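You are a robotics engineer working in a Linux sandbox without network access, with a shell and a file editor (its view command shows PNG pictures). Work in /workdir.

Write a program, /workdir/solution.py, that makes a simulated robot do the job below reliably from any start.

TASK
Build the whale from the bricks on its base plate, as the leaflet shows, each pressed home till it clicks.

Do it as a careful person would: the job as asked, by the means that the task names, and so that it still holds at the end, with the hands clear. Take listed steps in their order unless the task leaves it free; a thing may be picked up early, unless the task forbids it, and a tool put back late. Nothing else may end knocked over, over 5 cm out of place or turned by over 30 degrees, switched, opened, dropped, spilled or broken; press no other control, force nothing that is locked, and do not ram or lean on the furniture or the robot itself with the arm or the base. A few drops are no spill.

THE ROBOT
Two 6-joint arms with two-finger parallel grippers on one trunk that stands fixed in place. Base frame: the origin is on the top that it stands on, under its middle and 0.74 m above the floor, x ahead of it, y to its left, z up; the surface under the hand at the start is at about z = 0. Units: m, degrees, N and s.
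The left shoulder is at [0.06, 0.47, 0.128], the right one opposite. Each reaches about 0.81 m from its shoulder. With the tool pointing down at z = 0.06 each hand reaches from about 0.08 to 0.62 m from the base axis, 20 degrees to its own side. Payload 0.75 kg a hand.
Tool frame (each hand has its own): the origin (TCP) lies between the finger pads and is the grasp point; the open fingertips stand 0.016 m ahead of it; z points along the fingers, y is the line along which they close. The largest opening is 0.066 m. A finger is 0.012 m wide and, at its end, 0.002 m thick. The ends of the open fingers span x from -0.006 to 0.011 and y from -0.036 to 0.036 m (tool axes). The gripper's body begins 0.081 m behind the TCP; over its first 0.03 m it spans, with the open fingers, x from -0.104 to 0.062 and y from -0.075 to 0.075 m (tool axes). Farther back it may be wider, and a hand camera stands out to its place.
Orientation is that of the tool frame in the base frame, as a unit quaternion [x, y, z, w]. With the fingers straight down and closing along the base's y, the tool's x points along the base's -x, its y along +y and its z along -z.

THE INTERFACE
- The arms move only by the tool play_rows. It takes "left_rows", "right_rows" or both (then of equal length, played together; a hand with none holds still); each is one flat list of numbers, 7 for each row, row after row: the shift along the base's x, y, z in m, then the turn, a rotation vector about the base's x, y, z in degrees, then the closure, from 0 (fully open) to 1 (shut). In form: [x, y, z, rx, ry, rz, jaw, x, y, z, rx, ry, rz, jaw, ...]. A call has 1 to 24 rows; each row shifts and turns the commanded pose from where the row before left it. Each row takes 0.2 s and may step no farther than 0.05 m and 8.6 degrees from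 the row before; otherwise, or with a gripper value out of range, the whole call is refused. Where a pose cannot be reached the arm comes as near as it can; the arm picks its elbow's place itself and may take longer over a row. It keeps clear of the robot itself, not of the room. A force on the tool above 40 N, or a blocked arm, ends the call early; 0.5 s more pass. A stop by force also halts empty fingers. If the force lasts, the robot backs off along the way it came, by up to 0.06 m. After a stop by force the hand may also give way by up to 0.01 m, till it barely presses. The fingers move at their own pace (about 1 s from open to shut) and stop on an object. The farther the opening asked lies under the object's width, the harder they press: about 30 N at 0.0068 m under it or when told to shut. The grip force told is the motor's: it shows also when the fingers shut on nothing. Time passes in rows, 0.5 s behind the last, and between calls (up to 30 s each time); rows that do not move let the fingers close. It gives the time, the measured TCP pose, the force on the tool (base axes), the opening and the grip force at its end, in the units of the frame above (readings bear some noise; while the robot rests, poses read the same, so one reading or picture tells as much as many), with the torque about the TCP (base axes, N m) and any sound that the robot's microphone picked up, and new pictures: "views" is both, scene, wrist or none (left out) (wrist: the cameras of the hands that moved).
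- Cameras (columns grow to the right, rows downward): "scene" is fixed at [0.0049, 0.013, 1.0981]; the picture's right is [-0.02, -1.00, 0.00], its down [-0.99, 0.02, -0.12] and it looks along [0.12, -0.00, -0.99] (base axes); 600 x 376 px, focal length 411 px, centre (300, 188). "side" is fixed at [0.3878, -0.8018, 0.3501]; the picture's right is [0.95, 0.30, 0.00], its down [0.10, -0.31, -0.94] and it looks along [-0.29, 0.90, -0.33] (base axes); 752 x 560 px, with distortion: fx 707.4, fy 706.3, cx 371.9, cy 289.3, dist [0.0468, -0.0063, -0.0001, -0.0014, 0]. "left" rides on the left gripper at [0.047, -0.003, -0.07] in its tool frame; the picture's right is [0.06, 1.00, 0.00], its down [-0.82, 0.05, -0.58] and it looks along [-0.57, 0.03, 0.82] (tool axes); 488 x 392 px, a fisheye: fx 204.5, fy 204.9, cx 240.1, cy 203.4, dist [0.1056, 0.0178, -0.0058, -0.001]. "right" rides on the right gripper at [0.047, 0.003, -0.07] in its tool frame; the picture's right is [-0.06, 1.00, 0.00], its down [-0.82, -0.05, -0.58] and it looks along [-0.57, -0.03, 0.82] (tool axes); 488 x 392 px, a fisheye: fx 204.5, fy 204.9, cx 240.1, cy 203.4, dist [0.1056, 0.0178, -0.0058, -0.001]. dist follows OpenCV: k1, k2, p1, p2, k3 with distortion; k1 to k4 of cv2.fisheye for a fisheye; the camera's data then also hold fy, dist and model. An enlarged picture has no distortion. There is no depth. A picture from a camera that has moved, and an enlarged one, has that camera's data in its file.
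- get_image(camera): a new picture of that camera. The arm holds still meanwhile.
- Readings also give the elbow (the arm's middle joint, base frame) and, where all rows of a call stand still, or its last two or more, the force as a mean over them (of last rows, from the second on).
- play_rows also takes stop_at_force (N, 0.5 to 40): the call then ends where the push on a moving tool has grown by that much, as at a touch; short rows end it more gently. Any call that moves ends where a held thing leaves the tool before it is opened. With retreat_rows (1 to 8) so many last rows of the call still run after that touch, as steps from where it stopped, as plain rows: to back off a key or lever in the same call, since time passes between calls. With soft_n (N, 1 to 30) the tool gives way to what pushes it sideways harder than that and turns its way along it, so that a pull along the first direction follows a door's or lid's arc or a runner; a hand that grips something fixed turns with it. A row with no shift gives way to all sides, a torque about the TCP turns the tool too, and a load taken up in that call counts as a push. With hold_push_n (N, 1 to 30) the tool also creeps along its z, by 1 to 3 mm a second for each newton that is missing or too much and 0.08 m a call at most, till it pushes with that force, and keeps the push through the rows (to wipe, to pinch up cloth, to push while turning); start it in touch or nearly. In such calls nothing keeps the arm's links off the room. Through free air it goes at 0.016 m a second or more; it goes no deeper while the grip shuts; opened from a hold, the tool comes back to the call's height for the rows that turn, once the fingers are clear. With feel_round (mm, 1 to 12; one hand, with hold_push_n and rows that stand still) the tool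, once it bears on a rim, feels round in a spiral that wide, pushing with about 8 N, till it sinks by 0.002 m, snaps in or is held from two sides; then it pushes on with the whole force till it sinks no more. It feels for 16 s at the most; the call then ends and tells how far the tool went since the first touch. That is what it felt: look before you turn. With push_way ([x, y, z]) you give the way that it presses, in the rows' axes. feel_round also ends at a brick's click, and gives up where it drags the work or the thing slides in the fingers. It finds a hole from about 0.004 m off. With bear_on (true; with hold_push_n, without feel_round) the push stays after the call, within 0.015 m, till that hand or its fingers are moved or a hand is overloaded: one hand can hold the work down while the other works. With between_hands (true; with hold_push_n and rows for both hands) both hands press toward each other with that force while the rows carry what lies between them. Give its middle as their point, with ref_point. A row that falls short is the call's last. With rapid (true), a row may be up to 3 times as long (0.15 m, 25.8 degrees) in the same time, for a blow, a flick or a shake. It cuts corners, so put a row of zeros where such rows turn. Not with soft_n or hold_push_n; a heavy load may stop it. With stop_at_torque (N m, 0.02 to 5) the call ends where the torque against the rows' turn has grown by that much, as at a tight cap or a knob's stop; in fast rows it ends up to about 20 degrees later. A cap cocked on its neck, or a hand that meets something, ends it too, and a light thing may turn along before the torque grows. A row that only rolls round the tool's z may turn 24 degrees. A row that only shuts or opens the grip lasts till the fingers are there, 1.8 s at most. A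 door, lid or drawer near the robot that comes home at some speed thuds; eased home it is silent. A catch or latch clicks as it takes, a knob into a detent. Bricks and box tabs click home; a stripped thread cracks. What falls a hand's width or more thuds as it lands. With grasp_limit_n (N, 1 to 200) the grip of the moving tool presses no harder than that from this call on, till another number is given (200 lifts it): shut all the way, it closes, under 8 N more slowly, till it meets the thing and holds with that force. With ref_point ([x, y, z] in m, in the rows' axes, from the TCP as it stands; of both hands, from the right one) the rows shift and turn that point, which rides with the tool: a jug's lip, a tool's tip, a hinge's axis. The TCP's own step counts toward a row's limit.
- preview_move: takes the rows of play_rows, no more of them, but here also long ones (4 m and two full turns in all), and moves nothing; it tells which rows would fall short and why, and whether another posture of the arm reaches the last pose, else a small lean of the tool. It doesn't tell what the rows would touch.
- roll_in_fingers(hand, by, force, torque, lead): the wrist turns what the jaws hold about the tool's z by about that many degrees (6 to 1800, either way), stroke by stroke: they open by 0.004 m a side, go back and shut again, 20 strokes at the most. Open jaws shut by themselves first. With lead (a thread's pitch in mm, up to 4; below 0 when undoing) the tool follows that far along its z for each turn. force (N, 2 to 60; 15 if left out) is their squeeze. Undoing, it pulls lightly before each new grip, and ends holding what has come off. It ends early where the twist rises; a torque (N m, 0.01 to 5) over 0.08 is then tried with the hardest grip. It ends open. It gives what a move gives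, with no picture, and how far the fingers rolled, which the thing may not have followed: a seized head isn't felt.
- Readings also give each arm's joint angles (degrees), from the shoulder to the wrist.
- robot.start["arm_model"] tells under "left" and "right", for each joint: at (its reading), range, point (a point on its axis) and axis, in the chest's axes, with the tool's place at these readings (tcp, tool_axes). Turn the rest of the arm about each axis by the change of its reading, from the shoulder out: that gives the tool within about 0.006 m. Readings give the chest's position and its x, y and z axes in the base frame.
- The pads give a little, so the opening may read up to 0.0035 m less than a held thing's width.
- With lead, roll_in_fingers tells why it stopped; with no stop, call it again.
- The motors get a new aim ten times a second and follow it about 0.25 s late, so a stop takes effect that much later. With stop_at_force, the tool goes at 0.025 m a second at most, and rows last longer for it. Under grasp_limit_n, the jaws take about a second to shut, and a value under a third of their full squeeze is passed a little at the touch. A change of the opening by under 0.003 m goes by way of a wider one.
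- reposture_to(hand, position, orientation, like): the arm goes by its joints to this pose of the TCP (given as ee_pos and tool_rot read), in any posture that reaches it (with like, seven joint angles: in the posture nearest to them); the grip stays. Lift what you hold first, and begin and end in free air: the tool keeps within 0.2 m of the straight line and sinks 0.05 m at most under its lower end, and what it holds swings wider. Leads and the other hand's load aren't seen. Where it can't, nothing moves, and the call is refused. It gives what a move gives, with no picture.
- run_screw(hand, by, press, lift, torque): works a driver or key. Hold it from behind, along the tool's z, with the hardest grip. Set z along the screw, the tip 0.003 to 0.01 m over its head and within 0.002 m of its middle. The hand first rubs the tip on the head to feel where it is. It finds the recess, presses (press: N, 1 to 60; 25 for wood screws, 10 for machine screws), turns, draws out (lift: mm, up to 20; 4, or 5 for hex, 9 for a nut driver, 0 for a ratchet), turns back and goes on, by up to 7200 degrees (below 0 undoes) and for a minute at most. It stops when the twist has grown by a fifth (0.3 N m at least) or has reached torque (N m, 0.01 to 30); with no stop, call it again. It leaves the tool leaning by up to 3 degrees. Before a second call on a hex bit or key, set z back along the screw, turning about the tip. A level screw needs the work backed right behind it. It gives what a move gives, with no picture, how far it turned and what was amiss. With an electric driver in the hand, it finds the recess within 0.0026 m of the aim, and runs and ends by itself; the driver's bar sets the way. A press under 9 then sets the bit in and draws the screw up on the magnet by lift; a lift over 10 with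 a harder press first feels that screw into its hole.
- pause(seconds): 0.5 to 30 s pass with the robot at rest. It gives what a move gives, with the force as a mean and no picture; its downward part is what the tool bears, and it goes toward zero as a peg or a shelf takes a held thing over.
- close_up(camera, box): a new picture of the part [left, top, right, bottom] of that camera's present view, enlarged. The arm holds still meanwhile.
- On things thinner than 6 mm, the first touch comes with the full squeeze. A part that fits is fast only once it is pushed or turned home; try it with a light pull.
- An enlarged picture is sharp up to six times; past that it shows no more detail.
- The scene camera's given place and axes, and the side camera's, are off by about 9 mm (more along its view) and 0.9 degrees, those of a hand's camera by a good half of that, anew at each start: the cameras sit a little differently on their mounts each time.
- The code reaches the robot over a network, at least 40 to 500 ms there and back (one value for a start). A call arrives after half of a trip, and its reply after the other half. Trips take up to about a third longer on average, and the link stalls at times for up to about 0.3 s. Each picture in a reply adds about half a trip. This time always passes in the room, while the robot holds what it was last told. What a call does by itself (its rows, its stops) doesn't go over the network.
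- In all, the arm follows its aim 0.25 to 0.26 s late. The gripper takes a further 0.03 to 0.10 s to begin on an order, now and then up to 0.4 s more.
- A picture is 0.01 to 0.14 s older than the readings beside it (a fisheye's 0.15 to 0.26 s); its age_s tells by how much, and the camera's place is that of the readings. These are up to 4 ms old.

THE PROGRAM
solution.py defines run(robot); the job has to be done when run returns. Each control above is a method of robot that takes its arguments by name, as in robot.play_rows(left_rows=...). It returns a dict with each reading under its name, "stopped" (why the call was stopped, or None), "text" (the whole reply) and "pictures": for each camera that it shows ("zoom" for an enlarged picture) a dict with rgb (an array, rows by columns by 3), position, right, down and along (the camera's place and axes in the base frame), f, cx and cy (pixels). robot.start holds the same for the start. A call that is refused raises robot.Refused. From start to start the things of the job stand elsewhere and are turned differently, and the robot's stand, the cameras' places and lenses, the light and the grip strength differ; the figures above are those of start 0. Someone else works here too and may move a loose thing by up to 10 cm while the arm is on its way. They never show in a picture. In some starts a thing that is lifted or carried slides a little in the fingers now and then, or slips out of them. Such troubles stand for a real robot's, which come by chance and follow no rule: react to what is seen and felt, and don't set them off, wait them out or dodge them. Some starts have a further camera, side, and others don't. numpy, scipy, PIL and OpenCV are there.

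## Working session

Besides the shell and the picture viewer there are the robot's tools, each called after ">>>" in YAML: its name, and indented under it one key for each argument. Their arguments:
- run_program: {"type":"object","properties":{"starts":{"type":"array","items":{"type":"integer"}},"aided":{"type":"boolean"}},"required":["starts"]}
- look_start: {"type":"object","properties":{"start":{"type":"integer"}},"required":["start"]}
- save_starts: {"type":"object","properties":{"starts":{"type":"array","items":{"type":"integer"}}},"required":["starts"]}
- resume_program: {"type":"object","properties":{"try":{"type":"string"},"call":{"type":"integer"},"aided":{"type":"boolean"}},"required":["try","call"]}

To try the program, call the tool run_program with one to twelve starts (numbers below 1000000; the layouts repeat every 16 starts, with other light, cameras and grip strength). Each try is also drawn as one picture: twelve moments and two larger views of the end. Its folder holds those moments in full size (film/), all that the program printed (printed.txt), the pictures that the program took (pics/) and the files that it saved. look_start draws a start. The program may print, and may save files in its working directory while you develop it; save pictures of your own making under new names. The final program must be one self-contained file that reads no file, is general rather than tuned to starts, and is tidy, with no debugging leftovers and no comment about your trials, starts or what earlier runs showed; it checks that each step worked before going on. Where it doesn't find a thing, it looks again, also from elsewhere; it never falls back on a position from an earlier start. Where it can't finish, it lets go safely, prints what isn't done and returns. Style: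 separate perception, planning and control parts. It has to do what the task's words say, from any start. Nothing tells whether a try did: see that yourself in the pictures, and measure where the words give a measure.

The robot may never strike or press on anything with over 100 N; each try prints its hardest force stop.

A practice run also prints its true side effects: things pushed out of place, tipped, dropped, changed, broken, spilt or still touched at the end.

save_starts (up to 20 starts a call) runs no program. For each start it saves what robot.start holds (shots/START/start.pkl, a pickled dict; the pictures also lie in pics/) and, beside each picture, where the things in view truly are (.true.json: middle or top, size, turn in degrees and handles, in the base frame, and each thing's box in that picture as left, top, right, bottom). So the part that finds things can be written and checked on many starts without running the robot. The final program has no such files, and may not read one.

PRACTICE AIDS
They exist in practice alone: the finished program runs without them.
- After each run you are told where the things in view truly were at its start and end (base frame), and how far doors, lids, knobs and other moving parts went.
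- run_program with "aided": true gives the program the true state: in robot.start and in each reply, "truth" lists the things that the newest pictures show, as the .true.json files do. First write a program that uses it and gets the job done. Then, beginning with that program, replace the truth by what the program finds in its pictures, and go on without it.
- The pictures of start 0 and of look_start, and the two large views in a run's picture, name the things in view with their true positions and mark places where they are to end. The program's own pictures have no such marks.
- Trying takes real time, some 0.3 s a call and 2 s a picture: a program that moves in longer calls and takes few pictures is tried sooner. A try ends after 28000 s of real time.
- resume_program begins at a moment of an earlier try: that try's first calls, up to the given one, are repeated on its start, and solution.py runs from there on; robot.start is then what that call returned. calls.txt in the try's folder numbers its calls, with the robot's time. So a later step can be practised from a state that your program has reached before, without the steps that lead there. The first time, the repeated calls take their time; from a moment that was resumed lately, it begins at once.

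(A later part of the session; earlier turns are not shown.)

```bash
cd /workdir && sed -n 296,362p src/h_build.py && cat src/g_arm.py
```

```text
    def fetch(self, step):
        """Returns the arm that now holds the step's part; the other arm brings the part nearer if need be."""
        for relays in range(4):
            arm, part, grasp, direct = self.find(step, self.RELAY_COST * 4 ** relays)
            self.take(arm, step.kind, upright(part.pose), grasp)
            if direct:
                return arm
            self.put_down(arm, step, self.planner.best_seater(step)[1])
        raise Setback("the %s can't be brought to its seat" % step.kind.name)

    def find(self, step, relay_cost):
        """Bring a hand over a part of the step's kind and make sure of it. Returns how to take it."""
        table, arm = self.table, None
        for _ in range(10):
            if not table.candidates(step.kind):
                self.search(step.kind)
                arm = None
            planner, candidates = self.planner, table.candidates(step.kind)
            for part in candidates:
                if arm is not None and part.inspected and part.distance(arm.tips[:3, 3]) < 0.06:
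                    plan = planner.fetching(step, part, [arm.reach], relay_cost, self.wanted_room)
                    if plan is not None:
                        log("plan", arm.side, "open", plan[1].opening, "centred", plan[1].plain, "direct", plan[2])  #DBG
                        return arm, part, plan[1], plan[2]
            part, plan = candidates[0], None
            if part.known and part.kind.shape.columns == step.kind.shape.columns:
                plan = planner.fetching(step, part, list(self.arms), relay_cost, self.wanted_room)
            if plan is None:
                arm = self.go_over(*planner.viewpoint(part.pose[:3, 3], list(self.arms)))
            else:
                arm = self.go_over(plan[0], table.standing(part.pose) @ plan[1].tips)
            if arm is not None:
                self.scan(arm)
            table.forget(part)
        raise Setback("no %s can be taken" % step.kind.name)

    def go_over(self, reach, tips, least=LOOSE_TOP + Planner.HOVER):
        """Bring the open hand of the arm with that reach above the pose, clear of the whale; returns the arm."""
        arm = self.arms.get(reach)
        if arm is not None:
            arm.set_opening(OPEN_WIDTH)
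            lift = Obstacles(assembly_boxes(self.table)).lift_over(apply(tips, arm.outline()), 8 * MM)
            self.travel(arm, raised(tips, max(lift + HEADROOM, least - tips[2, 3])))
        return arm

    def go_over_seat(self, step, least):
        _, reach, grip = self.planner.best_seater(step)
        return self.go_over(reach, self.table.base @ self.planner.seating(reach, step, grip)[1] @ grip, least)

    def views_of(self, point, step):
        """Look at that place from several sides in turn; yields the arm and its picture."""
        table = self.table
        if np.linalg.norm((point - table.base[:3, 3])[:2]) > 0.09:
            arm = self.go_over(*self.planner.viewpoint(point, list(self.arms)))
            if arm is not None:
                yield arm, arm.look()
            return
        arm = self.go_over_seat(step, step.seat[2, 3] + 50 * MM)
        picture = arm.look(surroundings(table.base, BASE_PLATE.shape, 30 * MM))
        fit = table.see_base(picture, arm.covers(2 * MM), FAIR_FIT - 0.12)
        if fit is not None:
            table.base = table.standing(picture.frame @ fit.pose)
            yield arm, picture
        for turn in (-35 * DEG, 35 * DEG):
            yield arm, self.view_base(arm, turn)



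# =============================================================================
# Control: one arm
# =============================================================================

class Setback(Exception):
    """Something did not go as planned."""


class Ear:
    """Follows the sounds of the bricks: a click as one goes home, a pop as one comes off."""

    def __init__(self):
        self.clicked = False

    def listen(self, reply):
        for line in reply["text"].splitlines():
            if line.startswith("heard") and ("click" in line or "pop" in line):
                self.clicked = line.rfind("click") > line.rfind("pop")
            if "heard" in line: log(line)  #DBG


class Arm:
    """Moves the fingertips of one arm, allowing for the joints' offsets, friction and softness."""

    PLAY = np.array([0.28, 0.65, 0.35, 0.12, 0.15, 0.3]) * DEG
    FINEST = np.array([0.02, 0.04, 0.04, 0.04, 0.04, 0.1]) * DEG
    STIFFNESS = np.array([43, 265, 227, 10, 37, 10.4])
    SAG = np.array([0, 1.85, 1.8, 0, 0, 0]) * DEG
    SHOULDER, SHOULDER_AND_WRIST = 1, [1, 3, 4, 5]
    ROW_SHIFT, ROW_TURN, MOST_ROWS = 0.048, 8.4 * DEG, 24

    def __init__(self, robot, side, ear):
        self.robot, self.side, self.ear = robot, side, ear
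        self.chain = Chain(robot.start, side)
        self.reach = Reach(self.chain)
        self.calibration = Calibration(self.chain)
        self.lens = Picture(robot.start["pictures"][side])
        self.told_mount = inverse(self.chain.forward(self.chain.home)[0]) @ self.lens.frame
        self.mount = self.told_mount
        self.load = self.held = None
        self.pressing = False
        self._read(robot.start)
        self.aim = self.joints
        self.set_opening(self.opening)

    # --- state ---------------------------------------------------------------

    def _read(self, reply):
        tcp = pose(reply[self.side + "_ee_pos"], Rotation.from_quat(reply[self.side + "_tool_rot"]).as_matrix())
        guess = np.array(reply[self.side + "_joint angles"])[Chain.JOINTS] * DEG
        self.joints = self.chain.solve(tcp @ TCP_TO_TIPS, guess)[0]
        self.opening = reply[self.side + "_grip_width"]
        self.ear.listen(reply)
        self.force = np.array(reply[self.side + "_force"])  #DBG
        STATE["clock"] = reply["clock"]  #DBG

    def tips_at(self, joints):
        return self.chain.forward(joints + self.calibration.offsets)[0]

    @property
    def tips(self):
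        return self.tips_at(self.joints)

    @property
    def camera(self):
        return self.tips @ self.mount

    @property
    def grips_a_part(self):
        return self.closure == 1 and abs(self.opening - 2 * PITCH) < 5 * MM

    def outline(self):
        """Points round the hand and the part in it, in the fingertips' frame."""
        points = hand_points(max(self.opening, (1 - self.closure) * OPEN_WIDTH))
        if self.load is None:
            return points
        return np.r_[points, apply(self.held, np.r_[ring_round(self.load.shape), self.load.shape.corners])]

    def joints_for(self, tips, near):
        offsets = self.calibration.offsets
        return self.chain.solve(tips, near + offsets)[0] - offsets

    def trimmed(self, tips, near):
        """Joint angles that give the place and heading of `tips` by shoulder and wrist alone.

        These joints are the easiest to move by a fraction of a millimetre; the hand leans a little for it.
        """
        joints, free = near.copy(), np.ix_([0, 1, 2, 5], self.SHOULDER_AND_WRIST)
        for _ in range(2):
            now, jacobian = self.chain.forward(joints + self.calibration.offsets)
            joints[self.SHOULDER_AND_WRIST] += np.linalg.solve(jacobian[free], difference(tips, now)[[0, 1, 2, 5]])
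        return joints

    # --- rows ----------------------------------------------------------------

    def _aims(self, path):
        """The motors' aims along a path of joint angles: a turning joint is led by the play that friction leaves."""
        aims, last, lead, idle = [], self.joints, np.zeros(6), np.zeros(6)
        for joints in path:
            turning = np.abs(joints - last) > self.FINEST
            idle = np.where(turning, 0, idle + 1)
            lead = np.where(turning, np.sign(joints - last) * self.PLAY, lead * (idle < 2))
            last = np.where(turning, joints, last)
            aims.append(joints + lead)
        return aims

    def _command(self, aim):
        """The pose to command for an aim: shoulder and elbow sag in proportion to their levers."""
        return self.chain.forward(aim + self.SAG * self.chain.forward(aim)[1][2])[0] @ inverse(TCP_TO_TIPS)

    def _play(self, aims, pressing=False):
        """Play one row for each aim. In free air, a part of the miss that is left corrects the aim as it is known."""
        places = [self._command(aim) for aim in [self.aim] + aims]
        rows = []
        for here, there in zip(places, places[1:]):
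            step = difference(there, here)
            count = 1 + int(max(np.linalg.norm(step[:3]) / self.ROW_SHIFT, np.linalg.norm(step[3:]) / self.ROW_TURN))
            rows += [[*(step[:3] / count), *(step[3:] / count / DEG), self.closure]] * count
        before = (self.joints, self.aim)  #DBG
        self.pressing = False
        for batch in np.array_split(rows, 1 + (len(rows) - 1) // self.MOST_ROWS):
            reply = self.robot.play_rows(**{self.side + "_rows": batch.ravel().tolist()})
            self._read(reply)
            self.aim = self.joints
            if reply["stopped"]:
                raise Setback("the %s arm was stopped: %s" % (self.side, reply["stopped"]))
        self.pressing = pressing
        self.aim = aims[-1] if pressing else self.joints + np.clip(0.4 * (aims[-1] - self.joints), -self.PLAY, self.PLAY)
        STATE["moves"].append((self.side, STATE["clock"], before, np.array(aims), self.joints, pressing, self.force))  #DBG
        if self.load is not None and not self.grips_a_part:
            log("opening", self.opening)  #DBG
            raise Setback("the %s slipped out of the fingers" % self.load.name)

    # --- in free air ---------------------------------------------------------

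    def follow(self, places, step=0.04):
        """Carry the fingertips through the poses, by straight pieces."""
        path, here = [self.joints], self.tips
        for there in places:
            change = difference(there, here)
            count = 1 + int(max(np.linalg.norm(change[:3]) / step, np.linalg.norm(change[3:]) / (7.5 * DEG)))
            for k in range(1, count + 1):
                path.append(self.joints_for(nudged(here, change * k / count), path[-1]))
            here = there
        self._play(self._aims(path[1:] + [path[-1]] * 2))
        log("  follow %s n%d miss %s F %s" % (self.side, len(path), show(difference(here, self.tips)), self.force))  #DBG

    def rise(self, height):
        self.follow([raised(self.tips, height)], 12 * MM)

    def trim(self, tips):
        self._play(self._aims([self.trimmed(tips, self.joints)] * 3))
        log("  trim miss %s" % show(difference(tips, self.tips)))  #DBG

    def set_opening(self, opening):
        """The fingers go to this opening with the next move."""
        self.closure = float(np.clip(1 - opening / OPEN_WIDTH, 0, 1))

    def grip(self, opening):
        self.set_opening(opening)
        self._play([self.joints])

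    # --- in touch ------------------------------------------------------------

    def _give(self, force):
        """How far past their places the joints have to be aimed for the fingertips to push down with that force."""
        jacobian = self.chain.forward(self.joints + self.calibration.offsets)[1]
        return -force * jacobian[2] / self.STIFFNESS * (0, 1, 1, 0, 0, 0)

    def hop(self, tips, force, lift=3 * MM):
        """Lift clear by the shoulder, shift by the wrist, and come down at `tips` with a light force."""
        goal = self.trimmed(tips, self.joints)
        clear, over = self.joints.copy(), self.trimmed(raised(tips, lift), goal)[self.SHOULDER]
        clear[self.SHOULDER] = min(clear[self.SHOULDER], over)
        above = goal.copy()
        above[self.SHOULDER] = clear[self.SHOULDER]
        aims = self._aims([clear] * (1 + self.pressing) + [above] * 3 + [(above + goal) / 2, goal])
        self._play(aims + [aims[-1] + self._give(force)], pressing=True)
        log("  hop way", (goal - clear) / DEG, "left", (goal - self.joints) / DEG, "F", self.force)  #DBG

    def press(self, force, travel):
        """Push straight down with that force, on a thing that may give way by `travel`."""
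        aim = self.trimmed(raised(self.tips, -travel), self.joints) + self._give(force)
        aim[self.SHOULDER] += self.PLAY[self.SHOULDER]
        self._play(list(np.linspace(self.aim, aim, 7)[1:]) + [aim], pressing=True)
        log("  press %.0f F" % force, self.force, "click", self.ear.clicked)  #DBG

    def drag(self, shift, force):
        """Slide the fingertips along the table while they push down with that force."""
        start, path = self.tips, [self.joints]
        for share in np.linspace(0, 1, 2 + int(np.linalg.norm(shift) / (4 * MM)))[1:]:
            path.append(self.joints_for(pose(share * shift) @ start, path[-1]))
        self._play([aim + self._give(force) for aim in self._aims(path[1:] + path[-1:])], pressing=True)
        log("  drag miss", show(difference(pose(shift) @ start, self.tips)), self.force)  #DBG

    def relax(self):
        if self.pressing:
            self._play(list(np.linspace(self.aim, self.joints, 4)[1:]))

    # --- the hand's camera ---------------------------------------------------

    def look(self, points=None):
        """An enlarged picture of the given points (base frame), or of all that is under the hand."""
        middle, half = self.lens.size * (0.5, 0.36), 122
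        if points is not None:
            pixels = self.lens.project(apply(inverse(self.camera), points))
            low, high = np.maximum(pixels.min(0) - 6, 0), np.minimum(pixels.max(0) + 6, self.lens.size)
            half = np.clip((high - low).max() / 2, 42, half)
            middle = np.clip((low + high) / 2, half + 16, self.lens.size - half - 16)
        reply = self.robot.close_up(camera=self.side, box=[int(v) for v in np.r_[middle - half, middle + half]])
        self.ear.listen(reply)
        picture = Picture(reply["pictures"]["zoom"])
        self.joints = self.chain.solve(picture.frame @ inverse(self.told_mount), self.joints)[0]
        picture.frame = self.camera
        return picture

    def covers(self, margin=0.7 * MM):
        """What the hand itself hides from its camera: the fingers and the part between them."""
        back = inverse(self.mount)
        fingers = [(Fingers(self.opening), back, margin)]
        return fingers if self.load is None else fingers + [(self.load.body, back @ self.held, margin)]

    def learn_from(self, fit, track=None, floor=None):
        """Correct the joints' offsets by a look at a flat thing; returns that thing's pose in the base frame."""
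        self.calibration.add(object() if track is None else track, self.joints, self.mount @ fit.pose, floor)
        return self.camera @ fit.pose

    def find_own_fingers(self):
        """Measure where the camera sits on the hand; returns the score of the match."""
        pictures = []
        for opening in (60 * MM, 30 * MM):
            self.grip(opening)
            span = apply(self.tips, [(0, -0.045, 0), (0, 0.045, 0), (0, 0, -0.02)])
            pictures.append((self.look(span), self.opening))
        place, score = find_fingertips(pictures, inverse(self.told_mount))
        shot("fingers", pictures[0][0], (Fingers(pictures[0][1]), Fit(place, score)))  #DBG
        log("fingers %.2f" % score, show(difference(inverse(place), self.told_mount)))  #DBG
        return inverse(place), score
```

```bash
cd /workdir && cat src/f_plan.py
```

```text
# =============================================================================
# Planning: what is in the way
# =============================================================================

LOOSE_TOP = Board.FLOOR + BRICK_H + STUD_H
HEADROOM = 14 * MM
MOST_LEAN = 27 * DEG


def hand_down(x, y, z, yaw):
    """Fingertip pose with the fingers straight down; at yaw 0 they close along y, the camera on the -x side."""
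    return flat_pose(x, y, z, yaw) @ pose(rotation=np.diag([-1.0, 1.0, -1.0]))


def hand_yaw(tips):
    return np.arctan2(-tips[0, 1], tips[1, 1])


def lean_of(tips):
    """How the hand is turned from upright, as a rotation vector in its own axes."""
    return rotvec(hand_down(0, 0, 0, hand_yaw(tips))[:3, :3].T @ tips[:3, :3])


def raised(place, height):
    return pose((0, 0, height)) @ place


def hand_points(opening):
    """Points on the outside of the hand, in the fingertips' frame."""
    half = [(x, opening / 2 + TIP_THICK + TAPER_OUT * h, -h)
            for h in np.array([0, 3, 6, 10, 15, 22, 32, 45, 60]) * MM
            for x in (-TIP_HALF - TAPER_FAR * h, 0, TIP_HALF + TAPER_NEAR * h)]
    half += [(x, min(opening / 2, PITCH + 3 * MM), 0) for x in (-TIP_HALF, TIP_HALF)]
    half += [(0.062, 0.02, -0.074), (0.035, 0.02, -0.074), (0.062, 0.03, -0.097), (0.025, 0.075, -0.097),
             (-0.025, 0.075, -0.097), (0.0, 0.075, -0.097), (-0.04, 0.045, -0.097), (-0.07, 0.027, -0.097),
             (-0.104, 0.025, -0.097), (-0.104, 0.0, -0.097)]
    return np.r_[half, np.multiply(half, (1, -1, 1))]


class Obstacles:
    """Upright boxes with rounded corners that stand on the table: (pose, half sizes, corner radius, top)."""

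    def __init__(self, boxes):
        places, halves, radii, tops = zip(*boxes)
        self.back = np.array([inverse(upright(place))[:2] for place in places])
        self.half, self.radius, self.top = np.array(halves), np.array(radii), np.array(tops)

    def gaps(self, points):
        """Sideways distance of each point from each box."""
        beyond = np.abs(np.einsum("nij,...j->...ni", self.back[..., :2], points[..., :2]) + self.back[..., 3])
        beyond -= self.half
        return np.linalg.norm(np.maximum(beyond, 0), axis=-1) + np.minimum(beyond.max(-1), 0) - self.radius

    def room(self, points):
        """The least clearance of a set of points; height above a box counts for more than distance from it."""
        return np.maximum(self.gaps(points), 3 * (points[..., 2:] - self.top)).min((-1, -2))

    def lift_over(self, points, margin):
        """How far a set of points has to rise to pass over all boxes that are nearer than the margin."""
        return np.where(self.gaps(points) < margin, self.top - points[..., 2:], -1.0).max((-1, -2))


def part_box(shape, place):
    radius = shape.half[0] if shape.form == "round" else 0.0
    return place, shape.half - radius, radius, place[2, 3] + shape.height + STUD_H


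def assembly_boxes(table):
    return [part_box(shape, table.base @ seat) for shape, seat in table.assembly.members]


def low_obstacles(table, reaches, apart_from=None):
    """The whale, the loose parts, the board's rim and the feet of the arms."""
    boxes = [] if isinstance(apart_from, Body) else assembly_boxes(table)
    for part in table.loose:
        if part is not apart_from:
            shape = part.kind.shape if part.known else BLUE_2X2.shape
            boxes.append(part_box(shape, table.standing(part.pose)))
    for axis, sign in itertools.product((0, 1), (-1, 1)):
        middle, half = np.zeros(3), Board.HALF.copy()
        middle[axis], half[axis] = sign * (half[axis] - Board.RIM_WIDTH / 2), Board.RIM_WIDTH / 2
        boxes.append((table.board @ pose(middle), half, 0.0, Board.RIM_TOP))
    return Obstacles(boxes + [(pose(reach.shoulder), (0, 0), 0.1, 0.015) for reach in reaches])


def tall_obstacles(table, reaches):
    """The leaflet, which leans back behind the board, the robot's mast and the columns of its arms."""
    boxes = [(pose((x, 0, 0)), (0, 0), radius, top) for x, radius, top in (
        (0, 0.048, 0.065), (0, 0.032, 0.11), (-0.008, 0.023, 0.135), (-0.02, 0.023, 0.17), (-0.06, 0.045, 1.0))]
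    boxes += [(pose(reach.shoulder), (0, 0), radius, top) for reach in reaches
              for radius, top in ((0.062, 0.075), (0.048, 0.18))]
    for top in np.arange(0.02, 0.29, 0.02):
        front = Board.HALF[1] + 14 * MM + 0.5 * (top - 0.01)
        boxes.append((table.board @ pose((0, front + 0.1, 0)), (0.26, 0.1), 0.0, top))
    return Obstacles(boxes)


class Reach:
    """Where an arm can hold its hand upright."""

    MOST_TWIST = 163 * DEG
    NEAREST = 0.125

    def __init__(self, chain):
        self.shoulder = chain.shoulder
        wrist = chain.points[4]
        self.length = np.linalg.norm(chain.points[2] - self.shoulder) + np.linalg.norm(wrist - chain.points[2])
        self.hand = np.linalg.norm(chain.tool[:3, 3] - wrist) + TIP_AHEAD

    def bearing(self, point):
        return np.arctan2(point[..., 1] - self.shoulder[1], point[..., 0] - self.shoulder[0])

    def spare(self, point):
        """How much farther the arm could stretch with the fingertips at that point; below 0 where it can't."""
        radius = np.linalg.norm((point - self.shoulder)[..., :2], axis=-1)
        farthest = np.sqrt(np.maximum(self.length ** 2 - (point[..., 2] + self.hand - self.shoulder[2]) ** 2, 0))
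        outwards = self.bearing(point) * np.sign(self.shoulder[1])
        return np.where((radius < self.NEAREST) | (outwards < -135 * DEG) | (outwards > 50 * DEG), -1.0, farthest - radius)

    def under_wrist(self, tips):
        """Where the fingertips would be if the hand were set upright about its wrist."""
        return tips[..., :3, 3] - self.hand * (tips[..., :3, 2] + (0, 0, 1))

    def twist(self, tips):
        return wrap(hand_yaw(tips) - self.bearing(tips[:3, 3]))

    def towards(self, point, spare):
        """The point, or the nearest one to it that the arm reaches with so much to spare."""
        short = spare - self.spare(point)
        return point - unit((point - self.shoulder) * (1, 1, 0)) * short if 0 < short < 1 else point


# =============================================================================
# Planning: grasps, places to put a part down, and routes
# =============================================================================

class Grasp:
    """A way to take a part: the fingertips' pose in its frame. Only a plain grasp serves to seat the part."""

    OPENINGS = np.array([46, 42, 38]) * MM

    def __init__(self, tips, oddities):
        self.tips, self.oddities, self.plain = tips, oddities, oddities == 0
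        self.opening = self.OPENINGS[0]

    def fit_in(self, place, obstacles):
        """Choose the opening that leaves most room on both sides of the fingers, and return that room."""
        rooms = [min(obstacles.room(apply(place @ self.tips, hand_points(opening))), opening / 2 - PITCH)
                 for opening in self.OPENINGS]
        self.opening = self.OPENINGS[np.argmax(rooms)]
        return max(rooms)


def grasps_of(shape, plain_only=False):
    """Across the part's width. The odd ones lean, or sit off its middle, high up, or askew on a round part."""
    turns = np.arange(0, 360, 90 if shape.columns == 2 and shape.form != "slope" else 180)
    skews = (0, 22.5, 45, 67.5) if shape.form == "round" else (0,)
    if shape.height > PLATE_H:
        spots = [(0, shape.height - 11 * MM), (-7 * MM * (shape.form == "slope"), shape.height - 4 * MM)]
    else:
        spots = [(0, 2.8 * MM)]
    if shape.columns > 2:
        spots += [(sign * (shape.half[0] - 12 * MM), spots[0][1]) for sign in (-1, 1)]
    grasps = []
    for turn, skew, lean, spot in itertools.product(turns, skews, (0, -20, 20), spots):
        oddities = (skew != 0) + 2 * (lean != 0) + (spot != spots[0])
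        if oddities == 0 or not plain_only:
            tips = hand_down(spot[0], 0, spot[1] + 0.7 * MM * (lean != 0), (turn + skew) * DEG)
            grasps.append(Grasp(tips @ pose(rotation=rot((0, lean * DEG, 0))), oddities))
    return grasps


def rescue_grasps(shape, place):
    """Grasps for a part that lies awry at `place`: across its width, with the hand no more than a little tilted."""
    grasps = []
    for axis in (0, 1) if shape.columns == 2 else (1,):
        middle = apply(place, (0, 0, SLOPE_LIP / 2 if shape.form == "slope" and axis == 0 else shape.height / 2))
        for across, lean, depth in itertools.product((place[:3, axis], -place[:3, axis]), (0, -12, 12, -25, 25), (-4, 0, 4)):
            roll = np.arcsin(across[2])
            if abs(roll) < 50 * DEG:
                turn = rot((-np.clip(roll, -MOST_LEAN, MOST_LEAN), 0, 0)) @ rot((0, lean * DEG, 0))
                tips = hand_down(*middle, np.arctan2(-across[0], across[1])) @ pose(turn[:, 2] * depth * MM, turn)
                grip = inverse(place) @ tips
                grasps.append(Grasp(grip, 1 + 6 * np.arccos(np.clip(-grip[2, 2], -1, 1)) + (depth < 0) + 6 * abs(roll)))
    return grasps


def laying(shape, held):
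    """The fingertips' pose over a spot on the floor that lays a held part there, as upright as the hand may lean."""
    grip = inverse(held)
    excess = max(np.arccos(np.clip(-grip[2, 2], -1, 1)) - MOST_LEAN, 0)
    rest = pose(rotation=rot(excess * unit(np.cross(grip[:3, 2], (0, 0, -1)))))
    lowest = np.r_[apply(rest, shape.corners), apply(rest @ grip, hand_points(2 * PITCH))][:, 2].min()
    return raised(rest @ grip, -lowest)


class Planner:
    """Weighs the ways to do a step. A cost is infinite where a thing can't be done."""

    LEAST_ROOM = 2.0 * MM
    MOST_STRAIN = 1.6
    HOVER = 35 * MM

    def __init__(self, table, reaches):
        self.table, self.reaches = table, reaches
        self.low, self.tall = low_obstacles(table, reaches), tall_obstacles(table, reaches)

    def strain(self, reach, tips):
        """The cost of working with the hand there: for a stretched arm, a twisted wrist and tall things close by."""
        spare = reach.spare(reach.under_wrist(raised(tips, 25 * MM)))
        twist = abs(reach.twist(tips))
        if spare < 3 * MM or twist > reach.MOST_TWIST:
            return np.inf
        room = self.tall.room(apply(tips, hand_points(Grasp.OPENINGS[0])))
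        if room < 2 * MM:
            return np.inf
        return 3 * max(1 - spare / (55 * MM), 0) ** 2 + 0.1 * twist + 1.5 * max(1 - room / (30 * MM), 0) ** 2

    def seating(self, reach, step, grip):
        """The cost of seating a part that is held at `grip` (fingertips in its frame), and the seat's best turn."""
        options = []
        for turn in np.arange(0, 2 * np.pi - 1e-3, step.kind.shape.symmetry):
            seat = step.seat @ flat_pose(0, 0, 0, turn)
            if abs((inverse(step.seat) @ seat @ grip)[1, 1]) > 0.9:
                options.append((self.strain(reach, self.table.base @ seat @ grip), seat))
        return min(options, key=lambda option: option[0], default=(np.inf, step.seat))

    def best_seater(self, step):
        """The least cost of seating the step's part, with the arm and the grip that have it."""
        grips = [grasp.tips for grasp in grasps_of(step.kind.shape, plain_only=True)]
        return min(((self.seating(reach, step, grip)[0], reach, grip) for reach in self.reaches for grip in grips),
                   key=lambda option: option[0])

    def taking(self, reach, grasp, place, obstacles, wanted_room=LEAST_ROOM):
        cost = self.strain(reach, place @ grasp.tips)
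        if cost == np.inf:
            return cost
        room = grasp.fit_in(place, obstacles)
        return cost + 2 * max(1 - room / (6 * MM), 0) ** 2 if room >= wanted_room else np.inf

    def fetching(self, step, part, reaches, relay_cost, wanted_room):
        """The best way to take the part: (arm's reach, grasp, whether it goes straight to its seat), or None."""
        obstacles = low_obstacles(self.table, self.reaches, part)
        place = self.table.standing(part.pose)
        by_relay = relay_cost + self.best_seater(step)[0]
        best, best_cost = None, np.inf
        for reach in reaches:
            for grasp in grasps_of(step.kind.shape):
                direct = self.seating(reach, step, grasp.tips)[0] if grasp.plain else np.inf
                cost = min(direct, by_relay + 0.3 * grasp.oddities)
                cost += self.taking(reach, grasp, place, obstacles, wanted_room)
                if cost < best_cost:
                    best, best_cost = (reach, grasp, direct <= by_relay), cost
        return best

    def rescuing(self, shape, place):
        """The best way to take a part that lies awry: (arm's reach, grasp), or None."""
        floor = floor_at(self.table.board, place[:3, 3])
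        options = [(self.taking(reach, grasp, place, self.low, 0.5 * MM) + 0.5 * grasp.oddities, reach, grasp)
                   for grasp in rescue_grasps(shape, place) for reach in self.reaches
                   if apply(place @ grasp.tips, hand_points(grasp.opening))[:, 2].min() > floor + MM]
        cost, *way = min(options, key=lambda option: option[0], default=(np.inf,))
        return way if cost < np.inf else None

    def viewpoint(self, point, reaches):
        """The arm and hand pose for a look at whatever lies at that point; None where there is none."""
        options = []
        for reach, yaw in itertools.product(reaches, np.arange(-180, 180, 45) * DEG):
            for back in (0.0, 0.04, 0.08):
                at = np.r_[point[:2] - back * np.array([np.cos(yaw), np.sin(yaw)]), LOOSE_TOP + self.HOVER]
                tips = hand_down(*reach.towards(at, 15 * MM), yaw)
                options.append((self.strain(reach, tips) + 30 * np.linalg.norm((tips[:3, 3] - point)[:2]), reach, tips))
        cost, reach, tips = min(options, key=lambda option: option[0])
        return (reach, tips) if cost < np.inf else (None, None)

    def room_for(self, shape, place, grip):
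        """The clearance round a part that is put down there, and round the fingers that let go of it."""
        return self.low.room(np.r_[apply(place, ring_round(shape)), apply(place @ grip, hand_points(44 * MM))])

    def free_spot(self, step, grip, giver, taker, origin):
        """Where the giver can put down a part that it holds at `grip` so that the taker can take it to its seat."""
        shape = step.kind.shape
        spots = np.array([(x, y, 0.0) for x in np.arange(0.04, 0.5, 0.012) for y in np.arange(-0.4, 0.41, 0.012)])
        spare = np.minimum(*(reach.spare(spots + (0, 0, 0.04)) for reach in (giver, taker)))
        room = np.minimum(self.low.room(spots[:, None]), self.tall.room(spots[:, None] + (0, 0, 0.1)) - 0.05)
        rough = (3 * np.maximum(1 - spare / (55 * MM), 0) ** 2 + np.linalg.norm((spots - origin)[:, :2], axis=1)
                 + 6 * np.maximum(1 - room / (shape.half[0] + 22 * MM), 0) ** 2)
        rough[(spare < 3 * MM) | (room < PITCH + 4 * MM)] = np.inf
        grasps = [grasp for grasp in grasps_of(shape, True) if self.seating(taker, step, grasp.tips)[0] < np.inf]
        best, best_cost = None, np.inf
        for index in np.argsort(rough)[:60:2]:
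            for yaw in np.arange(0, 360, 30) * DEG:
                place = self.table.standing(flat_pose(*spots[index], yaw))
                room = self.room_for(shape, place, grip)
                cost = (0.3 * rough[index] + self.strain(giver, place @ grip) + 6 * max(1 - room / (18 * MM), 0) ** 2)
                if room > 4 * MM and cost < best_cost:
                    cost += min((self.taking(taker, grasp, place, self.low) for grasp in grasps), default=0.0)
                    if cost < best_cost:
                        best, best_cost = place, cost
        return best

    def better_place_for_base(self, steps, allowed):
        """A shift of the base plate that brings the seats of these steps into easier reach, or None."""
        def cost_at(shift):
            table = copy.copy(self.table)
            table.base = pose(shift) @ table.base
            planner = Planner(table, self.reaches)
            return max(min(planner.best_seater(step)[0], 10) for step in steps) + 10 * np.linalg.norm(shift)

        cost = cost_at(np.zeros(3))
        if cost < self.MOST_STRAIN:
            return None
        others = low_obstacles(self.table, self.reaches, self.table.assembly)
        feet = apply(self.table.base, ring_round(BASE_PLATE.shape))
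        shifts = [length * way for length in np.arange(15 * MM, allowed + MM, 15 * MM) for way in circle(12)[0]
                  if others.room(feet + np.linspace(0.3, 1, 4)[:, None, None] * length * way).min() > 3 * MM]
        best = min(shifts, key=cost_at, default=None)
        return best if best is not None and cost_at(best) < cost - 0.3 else None

    def dragging(self, shift):
        """The arm and the pose for its shut fingertips, between four studs, to drag the base plate by the shift."""
        best, best_cost = (None, None), np.inf
        for column, row, turn in itertools.product(range(-4, 5), range(-2, 3), range(4)):
            tips = self.table.base @ hand_down(column * PITCH, row * PITCH, PLATE_H, turn * np.pi / 2)
            lead = tips[:3, 3] - self.table.base[:3, 3]
            if self.low.room(apply(raised(tips, STUD_H + 4 * MM), hand_points(0.0))) > 8 * MM:
                for reach in self.reaches:
                    cost = (self.strain(reach, tips) + self.strain(reach, pose(shift) @ tips)
                            + 30 * abs(np.cross(unit(shift), lead)[2]) - 10 * lead @ unit(shift))
                    if cost < best_cost:
                        best, best_cost = (reach, tips), cost
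        return best

    def route(self, reach, start, goal, points):
        """Fingertip poses from start to goal, above all that is low and clear of all that is tall.

        `points` outline the hand and its load in the fingertips' frame.
        """
        ends = start[:3, 3], goal[:3, 3]
        twists = reach.twist(start), reach.twist(goal)
        whale = Obstacles(assembly_boxes(self.table))
        vias = [np.mean(ends, 0)] + [np.array([x, y, 0]) for x in np.arange(0.12, 0.4, 0.06)
                                     for y in reach.shoulder[1] * np.arange(0, 0.9, 0.125)]
        best, best_cost = None, np.inf
        for via in vias:
            marks = np.r_[0, np.cumsum([np.linalg.norm((via - end)[:2]) for end in ends])] + (0, 1e-6, 2e-6)
            if marks[-1] > best_cost:
                continue
            count = int(max(marks[-1] / 0.025, abs(twists[1] - twists[0]) / (6 * DEG))) + 2
            way = np.linspace(0, marks[-1], count)
            path = np.array([np.interp(way, marks, values) for values in zip(ends[0], via, ends[1])]).T
            yaws = reach.bearing(path) + np.linspace(*twists, count)
            leans = np.linspace(lean_of(start), lean_of(goal), count)
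            places = np.array([hand_down(x, y, 0, yaw) @ pose(rotation=rot(lean))
                               for (x, y, _), yaw, lean in zip(path, yaws, leans)])
            swept = np.array([apply(place, points) for place in places])
            needed = np.maximum(whale.lift_over(swept, 12 * MM), LOOSE_TOP - swept[..., 2].min(1)) + HEADROOM
            needed = (needed - np.maximum(np.abs(way[:, None] - way) - 0.02, 0)).max(1)
            places[:, 2, 3] = heights = np.maximum(needed, np.linspace(ends[0][2], ends[1][2], count))
            room = self.tall.room(swept + heights[:, None, None] * (0, 0, 1))
            wanted = np.minimum(30 * MM, np.minimum(room[0] + way / 2, room[-1] + way[::-1] / 2))
            cost = (marks[-1] + np.abs(np.diff(heights)).sum() + 20 * np.maximum(wanted - room, 0).max()
                    + 30 * np.maximum(2 * MM - reach.spare(reach.under_wrist(places)), 0).max())
            if cost < best_cost:
                best, best_cost = list(places), cost
        return best + [goal]
```

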